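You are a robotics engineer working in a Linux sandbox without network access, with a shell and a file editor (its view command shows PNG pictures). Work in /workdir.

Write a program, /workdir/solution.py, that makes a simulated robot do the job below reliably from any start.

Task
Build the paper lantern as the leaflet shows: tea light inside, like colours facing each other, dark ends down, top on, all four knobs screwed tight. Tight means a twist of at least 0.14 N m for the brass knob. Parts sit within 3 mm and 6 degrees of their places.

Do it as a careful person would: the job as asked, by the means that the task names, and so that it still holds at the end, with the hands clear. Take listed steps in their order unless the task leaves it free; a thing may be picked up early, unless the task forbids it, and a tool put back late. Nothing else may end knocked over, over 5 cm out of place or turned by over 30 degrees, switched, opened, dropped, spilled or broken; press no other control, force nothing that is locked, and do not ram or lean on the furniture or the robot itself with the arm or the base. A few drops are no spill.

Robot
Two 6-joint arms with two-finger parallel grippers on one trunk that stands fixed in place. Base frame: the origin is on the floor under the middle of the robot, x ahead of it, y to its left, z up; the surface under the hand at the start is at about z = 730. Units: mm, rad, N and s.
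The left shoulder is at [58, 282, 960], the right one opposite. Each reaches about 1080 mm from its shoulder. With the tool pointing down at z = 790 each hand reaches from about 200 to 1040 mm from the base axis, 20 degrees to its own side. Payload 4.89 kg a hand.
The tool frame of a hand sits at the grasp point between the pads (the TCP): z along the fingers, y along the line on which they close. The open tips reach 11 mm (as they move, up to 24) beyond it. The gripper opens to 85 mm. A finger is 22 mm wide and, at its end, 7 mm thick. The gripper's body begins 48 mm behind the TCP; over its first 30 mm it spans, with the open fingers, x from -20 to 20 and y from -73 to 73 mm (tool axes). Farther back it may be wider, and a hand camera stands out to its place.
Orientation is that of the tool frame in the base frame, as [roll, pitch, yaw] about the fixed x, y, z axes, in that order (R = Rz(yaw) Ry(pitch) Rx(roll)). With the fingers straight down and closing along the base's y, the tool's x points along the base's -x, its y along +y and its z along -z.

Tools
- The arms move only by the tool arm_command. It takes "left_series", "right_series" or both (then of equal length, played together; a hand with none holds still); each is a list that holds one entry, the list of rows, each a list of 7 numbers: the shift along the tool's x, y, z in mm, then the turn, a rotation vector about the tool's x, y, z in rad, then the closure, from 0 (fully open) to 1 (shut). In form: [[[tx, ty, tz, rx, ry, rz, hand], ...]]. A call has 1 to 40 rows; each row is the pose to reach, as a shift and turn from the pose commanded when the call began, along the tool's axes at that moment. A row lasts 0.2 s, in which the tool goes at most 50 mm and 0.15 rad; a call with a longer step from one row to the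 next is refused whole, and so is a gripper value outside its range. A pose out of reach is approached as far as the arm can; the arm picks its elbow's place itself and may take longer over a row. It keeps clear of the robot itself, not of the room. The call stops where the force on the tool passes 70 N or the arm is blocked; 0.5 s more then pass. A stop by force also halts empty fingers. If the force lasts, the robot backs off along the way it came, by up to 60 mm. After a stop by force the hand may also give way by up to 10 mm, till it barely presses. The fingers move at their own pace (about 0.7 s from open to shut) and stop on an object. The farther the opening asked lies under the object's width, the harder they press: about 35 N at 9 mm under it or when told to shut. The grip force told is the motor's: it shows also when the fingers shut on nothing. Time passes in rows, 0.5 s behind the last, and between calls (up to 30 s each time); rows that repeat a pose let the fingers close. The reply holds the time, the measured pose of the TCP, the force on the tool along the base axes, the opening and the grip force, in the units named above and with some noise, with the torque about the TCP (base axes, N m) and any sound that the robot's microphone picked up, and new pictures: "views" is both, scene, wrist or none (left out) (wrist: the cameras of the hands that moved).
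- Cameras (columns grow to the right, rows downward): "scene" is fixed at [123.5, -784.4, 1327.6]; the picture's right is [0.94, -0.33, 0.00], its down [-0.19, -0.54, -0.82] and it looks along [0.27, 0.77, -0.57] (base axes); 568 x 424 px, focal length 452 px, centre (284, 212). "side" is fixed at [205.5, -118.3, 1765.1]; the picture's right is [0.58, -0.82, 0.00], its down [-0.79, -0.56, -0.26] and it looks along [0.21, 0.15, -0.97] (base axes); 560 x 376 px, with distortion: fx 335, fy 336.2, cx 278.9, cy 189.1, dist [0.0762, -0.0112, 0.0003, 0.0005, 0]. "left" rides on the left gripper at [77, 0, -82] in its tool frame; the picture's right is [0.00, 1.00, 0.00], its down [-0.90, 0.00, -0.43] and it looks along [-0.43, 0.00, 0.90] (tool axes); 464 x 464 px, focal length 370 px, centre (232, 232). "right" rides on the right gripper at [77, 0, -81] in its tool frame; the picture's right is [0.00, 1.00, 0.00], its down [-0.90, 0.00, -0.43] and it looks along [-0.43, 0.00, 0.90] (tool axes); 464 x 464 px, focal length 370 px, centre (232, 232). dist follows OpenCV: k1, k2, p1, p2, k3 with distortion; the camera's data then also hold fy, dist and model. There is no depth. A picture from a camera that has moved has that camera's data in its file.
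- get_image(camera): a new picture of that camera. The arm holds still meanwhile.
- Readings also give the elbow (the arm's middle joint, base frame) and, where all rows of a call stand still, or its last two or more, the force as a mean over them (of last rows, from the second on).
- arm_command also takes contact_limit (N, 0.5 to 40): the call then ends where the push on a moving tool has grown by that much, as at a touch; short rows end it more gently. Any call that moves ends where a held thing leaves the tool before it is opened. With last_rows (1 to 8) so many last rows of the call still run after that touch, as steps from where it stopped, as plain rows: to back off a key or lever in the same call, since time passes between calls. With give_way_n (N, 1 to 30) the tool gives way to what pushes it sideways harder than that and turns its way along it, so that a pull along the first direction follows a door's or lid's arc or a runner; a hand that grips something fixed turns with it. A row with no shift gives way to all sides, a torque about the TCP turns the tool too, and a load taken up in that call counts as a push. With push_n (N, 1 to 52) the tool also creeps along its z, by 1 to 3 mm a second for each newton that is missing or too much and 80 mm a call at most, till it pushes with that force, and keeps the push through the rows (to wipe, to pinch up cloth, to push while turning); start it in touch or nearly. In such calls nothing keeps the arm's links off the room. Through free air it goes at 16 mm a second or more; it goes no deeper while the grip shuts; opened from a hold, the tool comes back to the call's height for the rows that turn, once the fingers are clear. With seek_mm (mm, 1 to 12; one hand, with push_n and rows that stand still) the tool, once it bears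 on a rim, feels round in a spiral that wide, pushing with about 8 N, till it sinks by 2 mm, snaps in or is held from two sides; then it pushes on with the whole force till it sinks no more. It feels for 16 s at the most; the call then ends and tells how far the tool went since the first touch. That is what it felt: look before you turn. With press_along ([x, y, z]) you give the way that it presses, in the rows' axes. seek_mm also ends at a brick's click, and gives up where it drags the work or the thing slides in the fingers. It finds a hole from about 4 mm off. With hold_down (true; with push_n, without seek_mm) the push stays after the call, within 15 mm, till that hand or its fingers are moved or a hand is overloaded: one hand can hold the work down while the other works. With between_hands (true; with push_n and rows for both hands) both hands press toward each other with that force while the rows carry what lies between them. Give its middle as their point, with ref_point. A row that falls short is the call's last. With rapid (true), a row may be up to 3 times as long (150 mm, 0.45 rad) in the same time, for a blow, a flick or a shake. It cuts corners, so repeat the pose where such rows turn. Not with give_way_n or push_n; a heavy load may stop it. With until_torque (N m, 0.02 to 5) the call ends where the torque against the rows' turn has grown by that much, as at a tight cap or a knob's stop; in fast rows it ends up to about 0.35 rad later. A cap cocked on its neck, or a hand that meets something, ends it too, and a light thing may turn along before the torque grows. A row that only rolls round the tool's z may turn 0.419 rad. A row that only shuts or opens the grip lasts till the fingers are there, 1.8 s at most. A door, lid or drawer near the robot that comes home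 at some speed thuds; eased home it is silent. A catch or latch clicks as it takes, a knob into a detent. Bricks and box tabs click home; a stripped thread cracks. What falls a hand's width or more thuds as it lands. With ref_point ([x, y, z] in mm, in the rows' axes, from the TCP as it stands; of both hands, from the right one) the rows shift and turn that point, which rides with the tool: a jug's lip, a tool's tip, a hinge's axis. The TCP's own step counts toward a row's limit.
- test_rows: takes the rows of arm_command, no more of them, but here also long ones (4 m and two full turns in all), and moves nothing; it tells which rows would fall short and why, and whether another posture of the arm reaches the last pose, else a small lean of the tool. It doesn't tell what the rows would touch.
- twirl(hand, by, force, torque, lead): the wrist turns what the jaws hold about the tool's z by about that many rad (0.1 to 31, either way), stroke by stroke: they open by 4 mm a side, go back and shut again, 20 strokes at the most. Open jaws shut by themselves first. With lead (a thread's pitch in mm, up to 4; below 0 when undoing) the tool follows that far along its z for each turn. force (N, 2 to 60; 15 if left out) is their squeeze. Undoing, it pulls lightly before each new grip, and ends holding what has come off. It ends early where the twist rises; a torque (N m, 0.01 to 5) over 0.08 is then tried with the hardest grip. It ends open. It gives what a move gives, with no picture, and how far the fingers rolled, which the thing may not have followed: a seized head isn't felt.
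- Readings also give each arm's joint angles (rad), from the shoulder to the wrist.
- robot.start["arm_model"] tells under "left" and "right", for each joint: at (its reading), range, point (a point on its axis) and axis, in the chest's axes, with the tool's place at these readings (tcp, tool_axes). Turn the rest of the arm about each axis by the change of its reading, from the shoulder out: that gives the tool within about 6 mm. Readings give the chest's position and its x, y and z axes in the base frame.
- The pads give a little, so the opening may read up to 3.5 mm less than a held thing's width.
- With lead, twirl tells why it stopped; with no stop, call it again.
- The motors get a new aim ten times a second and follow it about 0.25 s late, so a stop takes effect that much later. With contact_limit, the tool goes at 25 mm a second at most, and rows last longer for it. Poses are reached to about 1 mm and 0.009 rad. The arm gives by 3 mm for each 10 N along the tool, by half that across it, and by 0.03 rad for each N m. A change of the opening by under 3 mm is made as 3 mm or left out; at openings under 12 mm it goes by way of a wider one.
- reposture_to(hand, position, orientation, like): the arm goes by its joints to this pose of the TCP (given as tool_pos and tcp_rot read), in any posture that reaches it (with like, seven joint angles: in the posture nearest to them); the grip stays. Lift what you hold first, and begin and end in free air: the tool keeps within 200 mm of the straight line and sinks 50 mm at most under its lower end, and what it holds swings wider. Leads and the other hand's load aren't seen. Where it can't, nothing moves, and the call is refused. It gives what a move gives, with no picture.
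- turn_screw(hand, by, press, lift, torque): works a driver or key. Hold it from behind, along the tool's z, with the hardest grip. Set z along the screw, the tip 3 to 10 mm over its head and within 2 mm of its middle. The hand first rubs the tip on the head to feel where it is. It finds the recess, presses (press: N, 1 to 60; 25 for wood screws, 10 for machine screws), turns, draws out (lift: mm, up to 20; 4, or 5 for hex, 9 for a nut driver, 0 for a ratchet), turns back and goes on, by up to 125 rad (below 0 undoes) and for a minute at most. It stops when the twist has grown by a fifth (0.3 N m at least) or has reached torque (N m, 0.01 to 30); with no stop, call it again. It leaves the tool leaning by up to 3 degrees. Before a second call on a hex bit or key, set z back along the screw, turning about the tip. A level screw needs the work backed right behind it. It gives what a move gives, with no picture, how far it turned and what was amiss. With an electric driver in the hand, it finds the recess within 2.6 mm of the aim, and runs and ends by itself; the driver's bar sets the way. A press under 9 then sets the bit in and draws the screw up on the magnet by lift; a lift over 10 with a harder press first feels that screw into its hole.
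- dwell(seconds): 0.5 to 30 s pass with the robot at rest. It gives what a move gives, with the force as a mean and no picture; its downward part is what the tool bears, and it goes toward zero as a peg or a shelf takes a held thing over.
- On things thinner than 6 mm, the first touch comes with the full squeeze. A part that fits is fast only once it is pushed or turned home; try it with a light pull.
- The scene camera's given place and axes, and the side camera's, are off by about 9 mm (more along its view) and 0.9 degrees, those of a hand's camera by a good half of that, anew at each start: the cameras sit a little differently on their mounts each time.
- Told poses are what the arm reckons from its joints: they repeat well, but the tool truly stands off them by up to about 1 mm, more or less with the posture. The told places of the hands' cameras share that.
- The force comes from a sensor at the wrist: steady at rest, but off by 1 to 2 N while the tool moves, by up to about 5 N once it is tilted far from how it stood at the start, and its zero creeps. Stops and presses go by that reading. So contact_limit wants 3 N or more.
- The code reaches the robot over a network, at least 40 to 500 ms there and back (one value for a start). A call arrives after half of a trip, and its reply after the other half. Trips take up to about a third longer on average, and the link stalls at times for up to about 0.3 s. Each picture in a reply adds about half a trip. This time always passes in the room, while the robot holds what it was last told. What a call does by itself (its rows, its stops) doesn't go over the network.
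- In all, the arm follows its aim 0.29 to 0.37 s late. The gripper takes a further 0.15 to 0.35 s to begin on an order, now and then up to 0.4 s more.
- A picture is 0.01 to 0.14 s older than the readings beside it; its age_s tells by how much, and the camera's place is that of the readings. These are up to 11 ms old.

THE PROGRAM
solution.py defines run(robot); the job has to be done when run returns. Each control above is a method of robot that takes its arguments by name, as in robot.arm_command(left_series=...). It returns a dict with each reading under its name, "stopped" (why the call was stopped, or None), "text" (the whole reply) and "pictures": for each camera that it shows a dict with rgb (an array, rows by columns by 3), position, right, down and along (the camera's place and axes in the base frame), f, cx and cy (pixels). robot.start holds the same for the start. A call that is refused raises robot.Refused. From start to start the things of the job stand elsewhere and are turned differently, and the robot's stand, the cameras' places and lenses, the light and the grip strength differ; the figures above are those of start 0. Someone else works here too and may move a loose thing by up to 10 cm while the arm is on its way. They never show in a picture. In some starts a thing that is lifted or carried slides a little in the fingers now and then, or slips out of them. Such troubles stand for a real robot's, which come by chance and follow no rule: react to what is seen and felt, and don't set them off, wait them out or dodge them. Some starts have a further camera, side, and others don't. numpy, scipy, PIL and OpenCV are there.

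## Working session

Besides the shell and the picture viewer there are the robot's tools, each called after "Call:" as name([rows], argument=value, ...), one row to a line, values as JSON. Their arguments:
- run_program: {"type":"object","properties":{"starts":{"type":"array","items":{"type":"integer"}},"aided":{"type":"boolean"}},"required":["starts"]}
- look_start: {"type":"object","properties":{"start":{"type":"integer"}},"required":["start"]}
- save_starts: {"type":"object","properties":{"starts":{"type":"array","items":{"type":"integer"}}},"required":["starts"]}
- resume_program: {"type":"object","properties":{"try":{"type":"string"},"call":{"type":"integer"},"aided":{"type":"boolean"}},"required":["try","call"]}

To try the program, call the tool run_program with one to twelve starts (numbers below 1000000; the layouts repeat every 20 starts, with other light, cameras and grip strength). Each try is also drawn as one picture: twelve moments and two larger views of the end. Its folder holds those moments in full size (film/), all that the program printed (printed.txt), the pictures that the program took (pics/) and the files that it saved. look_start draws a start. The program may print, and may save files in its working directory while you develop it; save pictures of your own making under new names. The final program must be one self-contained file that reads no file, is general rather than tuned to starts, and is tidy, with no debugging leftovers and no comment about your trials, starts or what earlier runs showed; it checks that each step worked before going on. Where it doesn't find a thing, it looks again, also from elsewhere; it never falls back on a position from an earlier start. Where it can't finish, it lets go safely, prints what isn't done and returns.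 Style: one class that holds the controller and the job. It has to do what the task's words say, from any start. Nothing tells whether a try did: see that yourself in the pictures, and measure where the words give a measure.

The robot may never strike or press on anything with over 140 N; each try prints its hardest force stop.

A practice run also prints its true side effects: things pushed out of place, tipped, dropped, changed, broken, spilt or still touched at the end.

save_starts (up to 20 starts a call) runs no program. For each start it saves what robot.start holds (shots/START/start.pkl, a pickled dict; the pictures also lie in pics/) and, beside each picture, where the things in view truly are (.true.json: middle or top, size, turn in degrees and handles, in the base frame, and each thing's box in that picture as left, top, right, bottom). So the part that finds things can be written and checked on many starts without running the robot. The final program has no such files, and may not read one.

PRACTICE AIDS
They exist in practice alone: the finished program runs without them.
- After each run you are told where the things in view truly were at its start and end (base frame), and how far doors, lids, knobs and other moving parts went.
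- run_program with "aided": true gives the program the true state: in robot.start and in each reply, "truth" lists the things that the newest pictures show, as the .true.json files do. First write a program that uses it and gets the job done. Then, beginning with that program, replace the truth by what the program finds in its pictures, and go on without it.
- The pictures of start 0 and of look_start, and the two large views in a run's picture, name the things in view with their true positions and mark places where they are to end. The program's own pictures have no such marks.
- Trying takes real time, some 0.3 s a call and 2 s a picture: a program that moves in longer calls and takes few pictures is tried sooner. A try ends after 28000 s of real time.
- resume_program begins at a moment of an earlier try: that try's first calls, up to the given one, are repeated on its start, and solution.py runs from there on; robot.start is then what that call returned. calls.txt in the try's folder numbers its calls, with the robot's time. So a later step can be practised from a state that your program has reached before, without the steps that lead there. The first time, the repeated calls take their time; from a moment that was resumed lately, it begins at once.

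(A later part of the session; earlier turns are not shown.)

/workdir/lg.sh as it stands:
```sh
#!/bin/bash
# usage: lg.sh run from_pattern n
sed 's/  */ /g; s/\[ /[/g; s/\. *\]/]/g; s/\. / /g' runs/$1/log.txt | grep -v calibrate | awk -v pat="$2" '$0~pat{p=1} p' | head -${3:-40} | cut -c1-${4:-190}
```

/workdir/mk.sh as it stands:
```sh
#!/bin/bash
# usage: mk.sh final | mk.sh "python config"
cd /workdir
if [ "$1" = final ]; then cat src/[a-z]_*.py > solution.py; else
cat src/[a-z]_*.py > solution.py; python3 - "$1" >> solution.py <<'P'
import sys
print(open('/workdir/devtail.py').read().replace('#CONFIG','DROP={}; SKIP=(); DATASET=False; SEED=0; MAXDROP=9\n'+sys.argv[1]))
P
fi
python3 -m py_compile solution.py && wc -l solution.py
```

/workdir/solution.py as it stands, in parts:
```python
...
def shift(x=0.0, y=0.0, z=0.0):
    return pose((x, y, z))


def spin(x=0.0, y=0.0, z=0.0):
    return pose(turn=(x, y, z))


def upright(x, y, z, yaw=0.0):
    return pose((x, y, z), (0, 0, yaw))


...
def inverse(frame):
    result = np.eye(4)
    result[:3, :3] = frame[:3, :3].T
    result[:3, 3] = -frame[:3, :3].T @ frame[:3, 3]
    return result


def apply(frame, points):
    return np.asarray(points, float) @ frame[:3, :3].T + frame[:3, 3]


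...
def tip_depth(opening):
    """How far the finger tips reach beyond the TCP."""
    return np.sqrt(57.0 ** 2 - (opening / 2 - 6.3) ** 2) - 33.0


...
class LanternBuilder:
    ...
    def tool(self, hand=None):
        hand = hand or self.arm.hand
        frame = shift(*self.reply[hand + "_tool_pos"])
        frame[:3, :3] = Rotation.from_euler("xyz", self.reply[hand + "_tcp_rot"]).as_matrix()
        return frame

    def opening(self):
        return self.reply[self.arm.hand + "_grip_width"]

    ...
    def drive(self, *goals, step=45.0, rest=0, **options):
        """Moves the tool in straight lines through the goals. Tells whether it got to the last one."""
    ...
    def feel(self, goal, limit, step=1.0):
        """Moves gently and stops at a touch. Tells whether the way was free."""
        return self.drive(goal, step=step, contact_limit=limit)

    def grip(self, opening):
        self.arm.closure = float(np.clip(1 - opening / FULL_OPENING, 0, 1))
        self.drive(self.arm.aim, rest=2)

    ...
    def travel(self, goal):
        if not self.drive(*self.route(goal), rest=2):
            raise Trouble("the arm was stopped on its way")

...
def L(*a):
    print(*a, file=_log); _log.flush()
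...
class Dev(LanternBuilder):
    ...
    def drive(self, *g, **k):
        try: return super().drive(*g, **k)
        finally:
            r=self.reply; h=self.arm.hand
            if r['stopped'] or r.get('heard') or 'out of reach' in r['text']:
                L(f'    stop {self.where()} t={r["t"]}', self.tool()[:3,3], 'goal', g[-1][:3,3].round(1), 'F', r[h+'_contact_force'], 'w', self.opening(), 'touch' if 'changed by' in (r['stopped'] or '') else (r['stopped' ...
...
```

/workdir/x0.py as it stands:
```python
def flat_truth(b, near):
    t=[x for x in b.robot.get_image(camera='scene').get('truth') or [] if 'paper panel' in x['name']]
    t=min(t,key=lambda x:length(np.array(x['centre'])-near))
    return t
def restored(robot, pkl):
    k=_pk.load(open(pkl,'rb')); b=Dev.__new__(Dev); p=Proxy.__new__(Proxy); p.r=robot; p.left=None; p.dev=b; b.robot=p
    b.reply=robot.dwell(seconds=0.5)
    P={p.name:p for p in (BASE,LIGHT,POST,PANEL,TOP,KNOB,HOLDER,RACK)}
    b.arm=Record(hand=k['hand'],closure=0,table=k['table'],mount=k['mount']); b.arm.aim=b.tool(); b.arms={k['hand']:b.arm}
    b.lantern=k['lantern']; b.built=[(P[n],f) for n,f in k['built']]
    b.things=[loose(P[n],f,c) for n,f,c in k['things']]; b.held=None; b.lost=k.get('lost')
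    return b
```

```bash
cd /workdir && R=$(ls runs | tail -1); ./lg.sh $R start 80 220 | grep -v "touch"
```

```text
start narrow 0 [471.0, 364.0, 731.0] 90 -179.0 125.9
z0 -0.12667544948250864
lift [120.06 0.37 8.25] [470.0, 362.0, 731.0] 90 [-0.1, 0.2, 0.2]
start pad 0 [470.0, 362.0, 731.0] 90 180.0 123.9
z0 0.46009800884460006
lift [118.4 -0.04 8.21] [470.0, 362.0, 731.0] 90 [0.4, 0.3, 0.0]
start narrow 1 [470.0, 362.0, 731.0] 90 179.0 123.9
z0 0.139190444273261
at [105.73 -0.21 0.16] [0.1, 0.3, 0.3]
at [104.13 -0.11 0.16] [0.7, 1.6, 0.6]
3 [470.0, 341.0, 733.0] 88 179.0 [-0.3, 0.8, -0.1]
10 [470.0, 341.0, 731.0] 90 179.0 [0.3, 0.1, -0.1]
[[446.0, 224.0, 748.0]]
start narrow 1 [470.0, 341.0, 731.0] 90 179.0 102.9
z0 -0.004809526393433572
at [105.66 -0.02 -0] [0.2, 0.5, 0.5]
at [102.36 -0.06 -0] [0.2, 1.8, 0.3]
3 [470.0, 340.0, 731.0] 90 179.0 [0.5, 0.0, -0.3]
10 [470.0, 340.0, 731.0] 90 179.0 [0.0, -0.1, 0.1]
[[446.0, 223.0, 748.0]]
start pad 1 [470.0, 340.0, 731.0] 90 179.0 101.9
z0 0.16009800884453185
at [105.34 0.5 0.25] [0.1, 0.1, 0.3]
at [102.61 -0.06 0.61] [-0.5, 0.0, 0.4]
3 [470.0, 340.0, 731.0] 90 179.0 [0.0, 0.0, 0.3]
10 [470.0, 340.0, 731.0] 90 179.0 [0.1, -0.2, -0.2]
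[[446.0, 223.0, 748.0]]
```

```bash
cd /workdir && cat > x2.py <<'E'
def run(robot):
    b=restored(robot,'/workdir/runs/022_start1/s012.pkl')
    def rackwall():
        r=[x for x in robot.get_image(camera='scene')['truth'] if 'panel holder' in x['name']][0]
        return upright(*r['centre'][:2],b.arm.table,np.radians(r['yaw']))@shift(-65,0,0)@spin(z=np.pi), r['centre']
    for name,feed in (('narrow',0.15),('narrow',0.25),('narrow',0.1),('pad',0.2)):
        wall0,rc=rackwall(); near=apply(wall0,(80,0,0))
        t=flat_truth(b,near); c=t['centre']; along=apply(inverse(wall0),c)[1]; wall=wall0@shift(0,along,0)
        u0=apply(inverse(wall),c)[0]+52; L('start',name,feed,c,t['tilt'],t['yaw'],round(u0,1),'rack',rc)
        w=50 if name=='pad' else 30
        b.arm.closure=1-w/85
        off=shift(0,-w/2,-tip_depth(w)) if name=='pad' else shift(-11,0,-tip_depth(w))
        rot=spin(z=-np.pi/2)@spin(x=-0.07)@spin(y=np.pi) if name=='pad' else spin(y=np.pi)
        def tip(u,z): return wall@shift(u,0,z)@rot@off
        def now(): return (inverse(wall)@b.tool()@inverse(off))[:3,3]
        b.travel(tip(u0+8,12)); b.feel(tip(u0+8,-4),3); z0=now()[2]; L('z0',z0)
        b.drive(tip(u0+2,z0),step=2,rest=2)
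        b.drive(tip(102.5,z0),step=2,rest=1); L('at',now(),b.reply['left_contact_force'])
        def arc(th):
            a=np.radians(th); h=104*np.sin(a)
            return tip(104*np.cos(a)-1.5-feed*min(h,50)-0.05*h,z0+h)
        for lo,hi in ((1,15),(15,30),(30,50),(50,65)):
            b.drive(*[arc(th) for th in np.arange(lo,hi+0.1,1.5)],rest=2)
            t=flat_truth(b,near); L(hi,t['centre'],t['tilt'],t['yaw'],b.reply['left_contact_force'],now())
            if t['tilt']==90: break
        else:
            for d in ((4,0),(4,3),(0,8)):
                b.drive(wall@shift(-d[0],0,-d[1])@inverse(wall)@b.arm.aim,step=2,rest=2)
                t=flat_truth(b,near); L('more',t['centre'],t['tilt'],t['yaw'],b.reply['left_contact_force'],now())
        b.drive(tip(135,now()[2]),step=10,rest=2)
        b.drive(shift(z=60)@b.arm.aim)
E
./mk.sh "" && cat x0.py x2.py >> solution.py
```

```text
1550 solution.py
```

Call:
resume_program(try="022_start1", call=76, aided=true)

```text
start 1: the program ran to its end; ended at 249 s after 51 calls; force stops 0; side effects: none; picture: runs/030_start1/film.png
truly, at the start (base frame, mm): lantern base middle [435.0, -3.0, 802.0], turned -92.0 degrees; battery tea light middle [431.0, -233.0, 756.0], turned -89.0 degrees; grooved post middle [495.0, -157.0, 793.0], turned -89.0 degrees; grooved post middle [496.0, -207.0, 793.0], turned -89.0 degrees; grooved post middle [496.0, -257.0, 793.0], turned -89.0 degrees; grooved post middle [497.0, -307.0, 793.0], turned -89.0 degrees; orange paper panel middle [379.0, 227.0, 790.0], turned -91.0 degrees; pink paper panel middle [424.0, 226.0, 790.0], turned -91.0 degrees; orange paper panel middle [469.0, 225.0, 790.0], turned -91.0 degrees; pink paper panel middle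 [514.0, 224.0, 790.0], turned -91.0 degrees; lantern top middle [602.0, 61.0, 753.0], turned -90.0 degrees; brass knob middle [368.0, -159.0, 749.0], turned -89.0 degrees; brass knob middle [389.0, -396.0, 741.0], turned -53.0 degrees; brass knob middle [298.0, -231.0, 741.0], turned 128.0 degrees; brass knob middle [491.0, -396.0, 741.0], turned 92.0 degrees; lantern leaflet middle [790.0, 11.0, 863.0], turned -91.0 degrees
truly, at the end (base frame, mm): lantern base middle [435.0, -3.0, 802.0], turned -92.0 degrees; battery tea light middle [431.0, -233.0, 756.0], turned -89.0 degrees; grooved post middle [495.0, -157.0, 793.0], turned -89.0 degrees; grooved post middle [496.0, -207.0, 793.0], turned -89.0 degrees; grooved post middle [496.0, -257.0, 793.0], turned -89.0 degrees; grooved post middle [497.0, -307.0, 793.0], turned -89.0 degrees; orange paper panel middle [376.0, 188.0, 790.0], turned -91.0 degrees; pink paper panel middle [422.0, 188.0, 790.0], turned -91.0 degrees; orange paper panel middle [468.0, 302.0, 731.0], turned 179.0 degrees; pink paper panel middle [512.0, 186.0, 790.0], turned -91.0 degrees; lantern top middle [603.0, 55.0, 753.0], turned -86.0 degrees; brass knob middle [368.0, -159.0, 749.0], turned -89.0 degrees; brass knob middle [389.0, -396.0, 741.0], turned -53.0 degrees; brass knob middle [298.0, -231.0, 741.0], turned 128.0 degrees; brass knob middle [491.0, -396.0, 741.0], turned 92.0 degrees; panel holder middle [444.0, 186.0, 748.0], turned -91.0 degrees
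```

```bash
cd /workdir && R=$(ls runs | tail -1); ./lg.sh $R start 80 220 | grep -v "touch"
```

```text
start narrow 0.15 [471.0, 364.0, 731.0] 90 -179.0 126.4 rack [447.0, 225.0, 748.0]
z0 0.32584071380768975
at [102.66 0.07 0.69] [0.4, 1.8, 0.4]
15 [470.0, 333.0, 743.0] 76 179.0 [0.2, 0.8, -0.4] [93.96 0.09 26.49]
30 [469.0, 323.0, 756.0] 61 179.0 [-0.2, 1.0, 0.1] [78.55 0.37 52.49]
50 [469.0, 330.0, 731.0] 90 179.0 [0.0, 0.1, -0.2] [54.62 0.35 79.2 ]
start narrow 0.25 [469.0, 330.0, 731.0] 90 179.0 104.4 rack [446.0, 213.0, 748.0]
z0 0.5477006187118683
at [102.4 0.22 0.81] [0.0, 1.1, 0.2]
15 [469.0, 318.0, 744.0] 76 179.0 [-0.1, 0.6, 0.0] [91.09 0.33 26.51]
30 [469.0, 306.0, 756.0] 61 179.0 [-0.6, 1.2, 0.2] [73.46 0.04 52.44]
50 [469.0, 313.0, 731.0] 90 179.0 [0.1, -0.1, -0.1] [49.76 -0.19 79.28]
start narrow 0.1 [469.0, 313.0, 731.0] 90 179.0 105.4 rack [445.0, 195.0, 748.0]
z0 0.48063794832775386
at [102.82 -0.46 0.67] [-0.2, 1.7, 0.7]
15 [468.0, 304.0, 744.0] 76 179.0 [0.5, 1.7, -0.1] [95.61 -0.28 26.07]
30 [468.0, 303.0, 731.0] 90 179.0 [0.1, 0.2, -0.1] [80.69 -0.37 52.18]
start pad 0.2 [468.0, 303.0, 731.0] 90 179.0 104.4 rack [444.0, 186.0, 748.0]
z0 0.7391399047955254
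at [102.79 0.55 1.87] [-0.3, 1.2, 3.7]
15 [468.0, 302.0, 731.0] 90 179.0 [-0.2, -0.1, -0.2] [92.5 0.07 26.08]
```

```bash
cd /workdir && cat > x2.py <<'E'
def run(robot):
    b=restored(robot,'/workdir/runs/022_start1/s012.pkl')
    def rackwall():
        r=[x for x in robot.get_image(camera='scene')['truth'] if 'panel holder' in x['name']][0]
        return upright(*r['centre'][:2],b.arm.table,np.radians(r['yaw']))@shift(-65,0,0)@spin(z=np.pi), r['centre']
    for side,feed,top in ((1,0.2,14),(1,0.2,20),(1,0.15,10)):
        wall0,rc=rackwall(); near=apply(wall0,(80,0,0))
        t=flat_truth(b,near); c=t['centre']; along=apply(inverse(wall0),c)[1]; wall=wall0@shift(0,along,0)
        u0=apply(inverse(wall),c)[0]+52; L('start',feed,c,t['tilt'],t['yaw'],round(u0,1),'rack',rc)
        w=40; b.arm.closure=1-w/85
        # B is the finger on the tool's side*y; the tool's +x faces the wall at yaw 0
        def rot(yaw,roll): return spin(z=-side*yaw)@spin(x=-side*roll)@spin(y=np.pi)
        cornerA=shift(-11,side*(w/2+4.5),-tip_depth(w))
        def edgeB(s): return shift(-11,-side*w/2,s-tip_depth(w))
        def A(u,z,roll=0): return wall@shift(u,-side*w/2,z)@rot(0.07,roll)@cornerA
        def show(tag):
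            t=flat_truth(b,near); L(tag,t['centre'],t['tilt'],t['yaw'],b.reply['left_contact_force'],'A',(inverse(wall)@b.tool()@inverse(cornerA))[:3,3],'B',(inverse(wall)@b.tool()@inverse(edgeB(0)))[:3,3]); return t
        b.travel(A(u0+8,12)); b.feel(A(u0+8,-4),3); z0=(inverse(wall)@b.tool()@inverse(cornerA))[2,3]; L('z0',z0)
        b.drive(A(u0+2,z0),step=2,rest=2)
        b.drive(A(102.5,z0),step=2,rest=1); show('at')
        path=[]
        for h in np.arange(2,104*np.sin(np.radians(top)),2.0):
            path.append(A(np.sqrt(104**2-h*h)-1.5-feed*h,z0+h,min(h/60,0.33)))
        b.drive(*path,rest=2); t=show('lifted')
        if t['tilt']<89:
            s=14; p=(inverse(wall)@b.arm.aim@inverse(edgeB(s)))[:3,3]; slid=1.5+feed*h
            def B(u,z,yaw,roll,s=s,v=p[1]): return wall@shift(u,v,z)@rot(yaw,roll)@edgeB(s)
            u1=np.sqrt(104**2-h*h)-slid
            b.drive(B(u1,h,-0.07,0.33),step=2,rest=2); show('swapped')
            def arc(th): return 104*np.cos(th)-slid-1, 104*np.sin(th)
            b.drive(*[B(*arc(th),-0.07,0.45) for th in np.arange(np.radians(top)+0.05,0.8,0.05)],rest=2); show('45')
            b.drive(*[B(*arc(0.8+0.15*k),k*np.pi/2,0.6,v=p[1]*(1-k)) for k in np.arange(0,1.01,0.1)],rest=2); show('turned')
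            panel=wall@shift(1-slid,0,0)@spin(y=0.45)@spin(z=-side*np.pi/2)
            tool=panel@shift(z=94)@spin(y=np.pi)
            b.drive(tool@shift(0,-side*(w/2-1.15),-16),step=4,rest=2); show('flush')
            b.drive(tool@shift(0,-side*(w/2-1.15),0),step=4,rest=2); show('deep')
            b.arm.closure=1-14/85; b.drive(tool@shift(0,-side*3,0),step=3,rest=2); show('narrow')
            b.grip(0); show('closed'); L('w',b.opening(), 'expect', apply(b.tool(),(0,0,42)))
            b.drive(shift(z=20)@b.arm.aim,step=5,rest=2); show('up')
            b.drive(wall@shift(20,0,-19)@inverse(wall)@b.arm.aim,step=5,rest=2)
            b.grip(70); b.drive(b.arm.aim@shift(z=-60),rest=3)
        b.drive(shift(z=40)@b.arm.aim)
E
./mk.sh "" && cat x0.py x2.py >> solution.py
```

```text
1550 solution.py
```

Call:
resume_program(try="022_start1", call=76, aided=true)

```text
start 1: the program ran to its end; ended at 249 s after 69 calls; force stops 0; side effects: none; picture: runs/031_start1/film.png
truly, at the start (base frame, mm): lantern base middle [435.0, -3.0, 802.0], turned -92.0 degrees; battery tea light middle [431.0, -233.0, 756.0], turned -89.0 degrees; grooved post middle [495.0, -157.0, 793.0], turned -89.0 degrees; grooved post middle [496.0, -207.0, 793.0], turned -89.0 degrees; grooved post middle [496.0, -257.0, 793.0], turned -89.0 degrees; grooved post middle [497.0, -307.0, 793.0], turned -89.0 degrees; orange paper panel middle [379.0, 227.0, 790.0], turned -91.0 degrees; pink paper panel middle [424.0, 226.0, 790.0], turned -91.0 degrees; orange paper panel middle [469.0, 225.0, 790.0], turned -91.0 degrees; pink paper panel middle [514.0, 224.0, 790.0], turned -91.0 degrees; lantern top middle [602.0, 61.0, 753.0], turned -90.0 degrees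; brass knob middle [368.0, -159.0, 749.0], turned -89.0 degrees; brass knob middle [389.0, -396.0, 741.0], turned -53.0 degrees; brass knob middle [298.0, -231.0, 741.0], turned 128.0 degrees; brass knob middle [491.0, -396.0, 741.0], turned 92.0 degrees; lantern leaflet middle [790.0, 11.0, 863.0], turned -91.0 degrees
truly, at the end (base frame, mm): lantern base middle [435.0, -3.0, 802.0], turned -92.0 degrees; battery tea light middle [431.0, -233.0, 756.0], turned -89.0 degrees; grooved post middle [495.0, -157.0, 793.0], turned -89.0 degrees; grooved post middle [496.0, -207.0, 793.0], turned -89.0 degrees; grooved post middle [496.0, -257.0, 793.0], turned -89.0 degrees; grooved post middle [497.0, -307.0, 793.0], turned -89.0 degrees; orange paper panel middle [378.0, 212.0, 790.0], turned -94.0 degrees; pink paper panel middle [423.0, 208.0, 790.0], turned -94.0 degrees; orange paper panel middle [471.0, 322.0, 731.0], turned 176.0 degrees; pink paper panel middle [513.0, 202.0, 790.0], turned -94.0 degrees; lantern top middle [602.0, 61.0, 753.0], turned -90.0 degrees; brass knob middle [368.0, -159.0, 749.0], turned -89.0 degrees; brass knob middle [389.0, -396.0, 741.0], turned -53.0 degrees; brass knob middle [298.0, -231.0, 741.0], turned 128.0 degrees; brass knob middle [491.0, -396.0, 741.0], turned 92.0 degrees; panel holder middle [445.0, 206.0, 748.0], turned -94.0 degrees
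```

```bash
cd /workdir && R=$(ls runs | tail -1); ./lg.sh $R start 80 220 | grep -v "touch"
```

```text
start 0.2 [471.0, 364.0, 731.0] 90 -179.0 126.4 rack [447.0, 225.0, 748.0]
z0 0.3678848642976362
at [469.0, 341.0, 731.0] 90 176.0 [0.0, 1.2, 0.0] A [102.62 -20.02 0.86] B [105.72 24.37 0.93]
lifted [469.0, 340.0, 731.0] 90 176.0 [0.0, 1.3, -0.2] A [94.85 -20.39 24.43] B [97.78 21.59 9.99]
start 0.2 [469.0, 340.0, 731.0] 90 176.0 105.7 rack [447.0, 222.0, 748.0]
z0 0.4446776160454391
at [469.0, 337.0, 731.0] 90 177.0 [-0.3, 1.4, 0.1] A [102.84 -20.14 0.6 ] B [105.88 24.25 0.57]
lifted [469.0, 328.0, 748.0] 71 176.0 [0.1, 2.5, 0.5] A [90.41 -19.94 34.53] B [93.26 22.07 20.12]
swapped [469.0, 326.0, 748.0] 71 176.0 [0.4, 2.7, 0.2] A [93.11 -19.47 34.83] B [90.32 22.54 20.42]
45 [468.0, 311.0, 768.0] 44 177.0 [0.2, 1.8, 0.1] A [66.55 -19.16 81.29] B [63.68 20.75 61.83]
 stop t=192.4 [455.5 361.1 821.6] goal [479.5 325.3 832.1] F [0.3, 2.1, 0.2] w 39.9 REACH? 
turned [468.0, 312.0, 768.0] 44 177.0 [0.3, 2.1, 0.2] A [63.72 -18.56 86.6 ] B [63.19 19.01 62.75]
 stop t=193.9 [454.9 360.3 821.6] goal [467.9 309.9 836.5] F [0.5, 1.8, 0.2] w 39.9 REACH? 
flush [468.0, 311.0, 768.0] 44 177.0 [0.5, 1.8, 0.2] A [62.37 -17.81 86.6 ] B [62.45 19.76 62.75]
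 stop t=195.4 [454.9 360.3 821.6] goal [467.7 302.9 822.1] F [0.5, 1.8, 0.3] w 39.9 REACH? 
deep [468.0, 311.0, 768.0] 44 177.0 [0.5, 1.8, 0.3] A [62.37 -17.81 86.6 ] B [62.45 19.76 62.75]
 stop t=197.4 [454.9 360.3 821.6] goal [468.2 317.2 815.2] F [0.6, 1.8, 0.3] w 13.9 REACH? 
narrow [470.0, 311.0, 768.0] 44 177.0 [0.6, 1.8, 0.3] A [62.37 -17.81 86.6 ] B [62.45 19.76 62.75]
closed [471.0, 311.0, 768.0] 44 175.0 [0.6, 1.6, 0.3] A [62.37 -17.81 86.6 ] B [62.45 19.76 62.75]
w 0.0 expect [477.39 359.37 786.14]
up [471.0, 329.0, 731.0] 90 177.0 [0.1, 1.7, 0.1] A [62.29 -18.32 106.6 ] B [62.37 19.25 82.75]
 stop t=204.3 [456.2 365.5 837] goal [455.7 380.3 822.6] F [-0.1, 1.6, 0.8] w 0.0 REACH? 
 stop t=207.7 [456.2 365.5 837] goal [424.1 366.9 887.7] F [0.2, 1.8, 0.9] w 70.0 REACH? 
start 0.15 [471.0, 329.0, 731.0] 90 177.0 107.1 rack [446.0, 210.0, 748.0]
z0 0.6117064267386141
at [471.0, 325.0, 731.0] 90 176.0 [0.4, 1.5, 0.3] A [102.72 -18.8 0.64] B [105.83 25.59 0.48]
lifted [470.0, 321.0, 740.0] 80 176.0 [0.1, 1.6, 0.2] A [98.17 -18.47 18.95] B [100.95 23.97 5.86]
swapped [471.0, 322.0, 731.0] 90 176.0 [0.3, 0.8, 0.0] A [101.48 -19.12 19.27] B [98.75 22.94 4.99]
45 [471.0, 322.0, 731.0] 90 176.0 [-0.1, 1.3, 0.2] A [71.51 -18.9 79.05] B [68.87 21.11 59.75]
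 stop t=234.4 [457.2 353.2 821.8] goal [481.4 316.8 832.1] F [0.1, 2.1, 0.8] w 39.9 REACH? 
turned [471.0, 322.0, 731.0] 90 176.0 [0.1, 2.1, 0.8] A [67.51 -17.71 87.57] B [67.51 19.31 62.86]
 stop t=235.9 [457.2 353.2 821.8] goal [469.6 301.6 836.5] F [-0.2, 2.0, 0.8] w 39.9 REACH? 
flush [471.0, 322.0, 731.0] 90 176.0 [-0.2, 2.0, 0.8] A [67.5 -17.71 87.59] B [67.45 19.31 62.88]
 stop t=237.3 [457.2 353.2 821.8] goal [469.2 294.6 822.1] F [0.0, 2.0, 0.7] w 39.9 REACH? 
deep [471.0, 322.0, 731.0] 90 176.0 [0.0, 2.0, 0.7] A [67.5 -17.71 87.59] B [67.45 19.31 62.88]
 stop t=239.4 [457.2 353.2 821.8] goal [469.9 308.9 815.2] F [0.1, 2.1, 0.8] w 13.9 REACH? 
narrow [471.0, 322.0, 731.0] 90 176.0 [0.1, 2.1, 0.8] A [67.5 -17.71 87.59] B [67.45 19.31 62.88]
closed [471.0, 322.0, 731.0] 90 176.0 [0.1, 1.8, 0.9] A [67.5 -17.71 87.59] B [67.45 19.31 62.88]
w 0.0 expect [480.47 351.76 786.87]
 stop t=243.0 [457.2 353.2 821.8] goal [457.2 353.2 841.8] F [-0.1, 1.9, 0.8] w 0.0 REACH? 
up [471.0, 322.0, 731.0] 90 176.0 [-0.1, 1.9, 0.8] A [67.5 -17.71 87.59] B [67.45 19.31 62.88]
 stop t=244.5 [457.2 353.2 821.8] goal [458.2 373.2 802.8] F [0.0, 2.0, 0.9] w 0.0 REACH? 
 stop t=248.1 [457.2 353.2 821.8] goal [424 355.3 871.7] F [-0.2, 2.1, 0.8] w 71.0 REACH? 
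 stop t=249.1 [457.2 353.2 821.8] goal [457.2 353.2 861.8] F [-0.1, 2.0, 0.7] w 71.0 REACH? 
```

```bash
cd /workdir && ls && wc -l src/*.py && cat mk.sh && cat src/a_head.py src/b_geom.py src/c_parts.py
```

```text
__pycache__
dev.py
devtail.py
ex1.py
ex10.py
ex2.py
ex3.py
ex4.py
ex5.py
ex6.py
ex6base.py
ex7.py
ex8.py
ex9.py
fix6.pkl
g1.py
g10.py
g11.py
g12.py
g13.py
g14.py
g15.py
g16.py
g2.py
g3.py
g4.py
g5.py
g6.py
g7.py
g8.py
g9.py
h1.py
h2.py
h3.py
h4.py
h5.py
knobsets.pkl
lg.sh
lib.py
mk.sh
mont.py
old1
old2
old3
pics
runs
shots
solution.py
src
start0
t1.py
t10.py
t2.py
t3.py
t4.py
t5.py
t6.py
t7.py
t8.py
t9.py
v
x0.py
x1.py
x2.py
   20 src/a_head.py
  132 src/b_geom.py
  194 src/c_parts.py
  271 src/d_vision.py
  124 src/e_things.py
  698 src/f_ctl.py
 1439 total
#!/bin/bash
# usage: mk.sh final | mk.sh "python config"
cd /workdir
if [ "$1" = final ]; then cat src/[a-z]_*.py > solution.py; else
cat src/[a-z]_*.py > solution.py; python3 - "$1" >> solution.py <<'P'
import sys
print(open('/workdir/devtail.py').read().replace('#CONFIG','DROP={}; SKIP=(); DATASET=False; SEED=0; MAXDROP=9\n'+sys.argv[1]))
P
fi
python3 -m py_compile solution.py && wc -l solution.py
"""Builds the paper lantern: tea light, posts, panels, top and knobs, in the leaflet's order.

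Units are mm, rad and N. Poses are 4x4 matrices. Parts are found by fitting their edges in the
pictures of the hand cameras, whose mounts are calibrated at the start of each run.
"""
from contextlib import suppress
from itertools import product
from types import SimpleNamespace

import cv2
import numpy as np
from scipy import fft
from scipy.optimize import least_squares
from scipy.spatial.transform import Rotation


class Record(SimpleNamespace):
    """Named values; two records are equal only if they are the same one."""
    __eq__, __ne__, __hash__ = object.__eq__, object.__ne__, object.__hash__


# ---------------------------------------------------------------------------------------- poses

def pose(position=(0, 0, 0), turn=(0, 0, 0)):
    """Pose from a position and a rotation vector."""
    result = np.eye(4)
    result[:3, :3] = cv2.Rodrigues(np.array(turn, float))[0]
    result[:3, 3] = position
    return result


def shift(x=0.0, y=0.0, z=0.0):
    return pose((x, y, z))


def spin(x=0.0, y=0.0, z=0.0):
    return pose(turn=(x, y, z))


def upright(x, y, z, yaw=0.0):
    return pose((x, y, z), (0, 0, yaw))


def at_height(frame, z):
    return shift(z=z - frame[2, 3]) @ frame


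def inverse(frame):
    result = np.eye(4)
    result[:3, :3] = frame[:3, :3].T
    result[:3, 3] = -frame[:3, :3].T @ frame[:3, 3]
    return result


def apply(frame, points):
    return np.asarray(points, float) @ frame[:3, :3].T + frame[:3, 3]


def turn_of(frame):
    return Rotation.from_matrix(frame[:3, :3]).as_rotvec()


def yaw_of(frame):
    return np.arctan2(frame[1, 0], frame[0, 0])


def wrap(angle, period=2 * np.pi):
    return (angle + period / 2) % period - period / 2


def length(vector):
    return np.linalg.norm(vector, axis=-1)


def unit(vector):
    return vector / (length(vector)[..., None] + 1e-12)


# --------------------------------------------------------------------------------- edge models

def path(corners, step=3.0, trim=1.0):
    """Points along a polyline, as rows of position and direction."""
    corners = np.array(corners, float)
    rows = []
    for a, b in zip(corners[:-1], corners[1:]):
        span = length(b - a)
        count = max(1, round((span - 2 * trim) / step))
        along = trim + (np.arange(count) + 0.5) * (span - 2 * trim) / count
        way = (b - a) / span
        rows.append(np.hstack([a + along[:, None] * way, np.tile(way, (count, 1))]))
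    return np.vstack(rows)


def rectangle(half_x, half_y, z, at=(0, 0), **spacing):
    signs = [(1, 1), (-1, 1), (-1, -1), (1, -1), (1, 1)]
    return path([(at[0] + i * half_x, at[1] + j * half_y, z) for i, j in signs], **spacing)


def circle(radius, z, at=(0, 0), count=16):
    angle = np.arange(count) * 2 * np.pi / count
    cos, sin = np.cos(angle), np.sin(angle)
    return np.column_stack([at[0] + radius * cos, at[1] + radius * sin, z + 0 * cos, -sin, cos, 0 * cos])


def lathe(profile, at=(0, 0)):
    """Surface points of a convex turned shape, from its (radius, height) profile."""
    return np.vstack([circle(radius, z, at, 36)[:, :3] for radius, z in profile])


def block(half_x, half_y, low, high, at=(0, 0)):
    return np.array([[at[0] - half_x, at[1] - half_y, low], [at[0] + half_x, at[1] + half_y, high]], float)


def model(edges=(), hulls=(), blocks=(), marks=None, period=np.pi / 2, **handling):
    """A shape: its sharp edges, convex pieces seen by their outline, blocks that fill it, the level
    edges by which it is searched for, and the turn after which it looks the same (0 if round)."""
    edges = np.vstack([np.zeros((0, 6)), *edges])
    return Record(edges=edges, hulls=list(hulls), solids=[(np.eye(4), np.array(blocks))], period=period,
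                  marks=edges if marks is None else np.vstack(marks), **handling)


def solids_of(part, frame):
    return [(frame @ place, blocks) for place, blocks in part.solids]


def assembly(pieces, period=np.pi / 2):
    """One shape from several, each given with its pose in the whole."""
    def carried(lines, place):
        return np.hstack([apply(place, lines[:, :3]), lines[:, 3:] @ place[:3, :3].T])

    whole = model([carried(part.edges, place) for part, place in pieces],
                  [apply(place, hull) for part, place in pieces for hull in part.hulls],
                  marks=[carried(part.marks, place) for part, place in pieces], period=period)
    whole.solids = [solid for part, place in pieces for solid in solids_of(part, place)]
    return whole


def skin(solids, step):
    """Points all over the solids, about step apart."""
    points = []
    for frame, blocks in solids:
        for low, high in blocks:
            ranges = [np.linspace(a, b, int(np.ceil((b - a) / step)) + 1) for a, b in zip(low, high)]
            grid = np.stack(np.meshgrid(*ranges), -1).reshape(-1, 3)
            points.append(apply(frame, grid[np.any((grid == low) | (grid == high), axis=1)]))
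    return np.vstack(points)


def gap(frame, blocks, points):
    """The least distance from the points to the blocks."""
    local = apply(inverse(frame), points)[:, None]
    return length(np.maximum(np.maximum(blocks[:, 0] - local, local - blocks[:, 1]), 0)).min(initial=np.inf)


# --------------------------------------------------------------------------------------- parts
# A part's frame has its origin in the middle of its foot and z up. A part that is handled also has:
# width (between the fingers, along its y), waist (the height at which the fingers aim), grip (the
# TCP's height when it is taken from above), height, and peek (where it is held, from its seat and
# with y outward, so that the camera sees both it and the seat).

TABLE_HEIGHT = 730.0
CORNERS = [(50, 50), (50, -50), (-50, 50), (-50, -50)]
BASE_HEIGHT, SOCKET_FLOOR, ROD_HEIGHT = 22.0, 17.0, 144.5
POST_HEIGHT, PANEL_HEIGHT, PLATE_HEIGHT, HANDLE_HEIGHT = 110.0, 104.0, 8.0, 46.0
LIGHT_HEIGHT, KNOB_HEIGHT, BOARD_HEIGHT, RACK_HEIGHT = 17.0, 21.5, 8.0, 36.0
WALL_HEIGHT = SOCKET_FLOOR + POST_HEIGHT
RACK_SLOTS = [shift(0, y, BOARD_HEIGHT) for y in (-67.5, -22.5, 22.5, 67.5)]
THREAD_PITCH = 0.8


def base_model():
    face = [rectangle(68, 68, BASE_HEIGHT, trim=3), circle(20, BASE_HEIGHT, count=32),
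            *(rectangle(9.8, 9.8, BASE_HEIGHT, at, step=4, trim=1.5) for at in CORNERS)]
    rod = [(2.3, BASE_HEIGHT), (2.3, ROD_HEIGHT - 15), (2.5, ROD_HEIGHT - 1.3), (1.2, ROD_HEIGHT)]
    blocks = [block(68, 68, 0, SOCKET_FLOOR), *(block(1.5, 1.5, SOCKET_FLOOR, ROD_HEIGHT - 1, at) for at in CORNERS)]
    return model(face, [lathe(rod, at) for at in CORNERS], blocks, name="base")


def light_model():
    return model([circle(19, LIGHT_HEIGHT, count=48)], blocks=[block(13, 13, 0, LIGHT_HEIGHT), block(3, 3, 0, 35)],
                 period=0, name="tea light", width=38.0, grip=30.0, waist=11.0, height=LIGHT_HEIGHT, peek=(0, 0, 170))


def post_model():
    quarter = [(8.8, 1.75), (8.8, 8.8), (1.75, 8.8), (1.75, 4.9), (-1.75, 4.9)]
    ring = np.vstack([apply(spin(z=k * np.pi / 2), [(x, y, 0) for x, y in quarter]) for k in range(4)])
    ring = np.vstack([ring, ring[:1]])
    head = [path(ring + (0, 0, POST_HEIGHT), 1.5, 0.7), circle(3.25, POST_HEIGHT)]
    sides = [path([(x, y, 0), (x, y, POST_HEIGHT)], 6, 2) for x, y, _ in ring[:-1] if max(abs(x), abs(y)) > 8]
    blocks = [block(4.9, 4.9, 0, POST_HEIGHT),
              *(block(3.52, 3.52, 0, POST_HEIGHT, 0.1055 * np.array(at)) for at in CORNERS)]
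    return model([*head, *sides, path(ring, 1.5, 0.7)], blocks=blocks, marks=head,
                 name="post", width=17.6, grip=100.0, waist=90.0, height=POST_HEIGHT, peek=(0, 0, 160))


def panel_model():
    head = [path([(-44, y, PANEL_HEIGHT), (44, y, PANEL_HEIGHT)], 2.5) for y in (-1.15, 1.15)]
    rest = [path([(-44, y, PANEL_HEIGHT), (-44, y, 0), (44, y, 0), (44, y, PANEL_HEIGHT)], 4) for y in (-1.15, 1.15)]
    ends = [path([(x, -1, z), (x, 1, z)], 0.3, 0.4) for x in (-44, 44) for z in (0, PANEL_HEIGHT)]
    return model([*head, *rest, *ends], blocks=[block(44, 1.15, 0, PANEL_HEIGHT)], marks=head, period=np.pi,
                 name="panel", width=2.3, grip=94.0, waist=85.0, height=PANEL_HEIGHT, peek=(0, 27, 145))


def top_model():
    face = [rectangle(68, 68, PLATE_HEIGHT, trim=3), rectangle(36, 36, PLATE_HEIGHT, trim=3),
            *(circle(3.05, PLATE_HEIGHT, at) for at in CORNERS)]
    ring = circle(1, 0, count=24)[:, :2]
    bar = [(x, y, HANDLE_HEIGHT - 7 + z) for x in (-49, 49) for y, z in 4.6 * np.sign(ring.round(6)) + 2.4 * ring]
    blocks = [block(51, 6, HANDLE_HEIGHT - 13, HANDLE_HEIGHT - 1),
              *(block(7, 7, PLATE_HEIGHT, HANDLE_HEIGHT - 13, (x, 0)) for x in (-43, 43)),
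              *(block(16, 68, 0, PLATE_HEIGHT, (x, 0)) for x in (-52, 52)),
              *(block(68, 16, 0, PLATE_HEIGHT, (0, y)) for y in (-52, 52))]
    return model(face, [np.array(bar)], blocks, [*face, rectangle(51, 7, HANDLE_HEIGHT - 4, trim=3)], np.pi,
                 name="top", width=14.0, grip=44.0, waist=38.0, height=HANDLE_HEIGHT, peek=(30, 0, 40))


def knob_model():
    collar, body = lathe([(7, 0), (7, 3.2)]), lathe([(7.6, 3), (10.6, 6), (10.6, 15.5), (6.9, KNOB_HEIGHT)])
    ribs = [(9.2, 4.6, -0.8), *((10.6, z, 0) for z in np.arange(7.5, 15, 1.5)), (9.8, 16.8, 0.55), (8.6, 18.7, 0.55)]
    flutes = [spin(z=turn) @ shift(radius, 0, z) @ spin(y=-slope)
              for turn in np.arange(60) * np.pi / 30 for radius, z, slope in ribs]
    return model([circle(6.8, KNOB_HEIGHT, count=20), circle(6.8, 0, count=20)], [collar, body],
                 [block(7.2, 7.2, 4, 17), block(4.8, 4.8, 0, KNOB_HEIGHT)], period=0,
                 flutes=np.array(flutes), resting_tilts=(1.03, 1.53, 2.13),
                 name="knob", width=21.0, grip=28.0, waist=11.0, height=KNOB_HEIGHT, peek=(25, 0, 44))


def holder_model():
    pegs = [block(2, 2, 0, top, (x, y)) for x in (-75, -25, 25, 75) for y, top in ((62, 38), (-65, 14))]
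    return model([rectangle(99.6, 94.8, BOARD_HEIGHT, trim=3)], blocks=[block(99.6, 94.8, 0, BOARD_HEIGHT), *pegs],
                 period=np.pi, name="post holder", height=BOARD_HEIGHT)


def rack_model():
    faces = [rectangle(64.8, 95, BOARD_HEIGHT, trim=3), rectangle(55, 85, RACK_HEIGHT, trim=3)]
    return model(faces, blocks=[block(64.8, 95, 0, BOARD_HEIGHT), block(55, 85, 0, RACK_HEIGHT)],
                 period=np.pi, name="panel rack")


BASE, LIGHT, POST, PANEL, TOP = base_model(), light_model(), post_model(), panel_model(), top_model()
KNOB, HOLDER, RACK = knob_model(), holder_model(), rack_model()
FULL_RACK = assembly([(RACK, shift()), *((PANEL, slot) for slot in RACK_SLOTS)], np.pi)


def loose(part, frame, colour=None):
    return Record(part=part, frame=frame, colour=colour)


def middle_of(part, frame):
    return apply(frame, (0, 0, part.height / 2))


def head_of(part):
    """The part as far as it shows from above."""
    return Record(**{**vars(part), "edges": part.marks})


def turned_over(part, frame):
    return frame @ shift(z=part.height) @ spin(y=np.pi)


def stands(frame):
    return frame[2, 2] > 0.99


def leaflet():
    """The steps in their order: which hand brings which part to which seat in the base's frame."""
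    def step(hand, part, seat, colour=None):
        return Record(hand=hand, part=part, seat=seat, colour=colour, begun=False)

    sides = [(-1, "orange"), (0, "pink"), (1, "orange"), (2, "pink")]
    return [step("right", LIGHT, shift(z=SOCKET_FLOOR)),
            *(step("right", POST, shift(*at, SOCKET_FLOOR)) for at in CORNERS),
            *(step("left", PANEL, spin(z=k * np.pi / 2) @ shift(0, 50, BASE_HEIGHT), colour) for k, colour in sides),
            step("left", TOP, upright(0, 0, WALL_HEIGHT, np.pi / 2)),
            *(step("right", KNOB, shift(*at, WALL_HEIGHT + PLATE_HEIGHT)) for at in CORNERS)]


# ------------------------------------------------------------------------------------ the hand

HANDS = ("left", "right")
FULL_OPENING = 85.0
FINGER_HALF_WIDTH = 11.0
CAMERA_PLACE = np.array([77.0, 0.0, -82.0])
CAMERA_LEAN = 0.445
STAND = np.array([block(3, 560, 720, 800, (160, 0))])


def hand_down(x, y, z, yaw=0.0, lean=0.0):
    """A tool pose with the fingers down. At yaw 0 the camera is on the robot's side; a positive
    lean tips the wrist away from the camera's side."""
    return upright(x, y, z, yaw) @ spin(y=np.pi + lean)


def hand_yaw(tool):
    return np.arctan2(-tool[0, 1], tool[1, 1])


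def halfway(first, second):
    """The tool pose between two others that turns the wrist the way that it can."""
    tilts = [turn_of(inverse(hand_down(0, 0, 0, hand_yaw(tool))) @ tool) for tool in (first, second)]
    level = hand_down(*(first[:3, 3] + second[:3, 3]) / 2, (hand_yaw(first) + hand_yaw(second)) / 2)
    return level @ pose(turn=np.mean(tilts, axis=0))


def viewpoint(target, distance, yaw=0.0, lean=CAMERA_LEAN):
    """The tool pose from which the camera has target in the middle of its picture, this far away."""
    along = np.array([-np.sin(CAMERA_LEAN), 0, np.cos(CAMERA_LEAN)])
    return hand_down(*target, yaw, lean) @ shift(*-(CAMERA_PLACE + distance * along))


def tip_depth(opening):
    """How far the finger tips reach beyond the TCP."""
    return np.sqrt(57.0 ** 2 - (opening / 2 - 6.3) ** 2) - 33.0


def finger_blocks(opening):
    tip = tip_depth(opening)
    return np.array([block(half_x, half_y, low, high, (0, side * (opening / 2 + half_y - 0.5)))
                     for side in (-1, 1)
                     for half_x, half_y, low, high in ((12, 4.5, tip - 39, tip + 1), (10, 8, tip - 39, tip - 5),
                                                       (19, 16, -90, tip - 37))])


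def hand_blocks(opening):
    """Fingers, body, camera with its bracket, and wrist."""
    return np.array([*finger_blocks(opening), block(20, 65, -105, -48), block(48, 40, -200, -85, (-9, 0)),
                     block(50, 15, -115, -72, (52, 0)), block(70, 70, -330, -200)])


def bite_room(tool, width, depth):
    """How far the finger tips may reach past a point that lies depth above a floor."""
    slant = np.abs(tool[2, :3])
    return (depth - 1.5 - FINGER_HALF_WIDTH * slant[0] - (width / 2 + 16) * slant[1]) / slant[2]


def setback(part, bite):
    """The shift from a part's waist to the TCP, so that the finger tips reach at most bite past the waist."""
    return shift(z=-max(part.grip - part.waist, tip_depth(part.width) - bite))


def clearance(tool, opening, points):
    """The least distance, up to 15 mm, from the hand to the points."""
    local = apply(inverse(tool), points)
    near = np.all((local > (-85, -90, -345)) & (local < (117, 90, 40)), axis=1)
    return min(gap(shift(), hand_blocks(opening), local[near]), 15.0)
```

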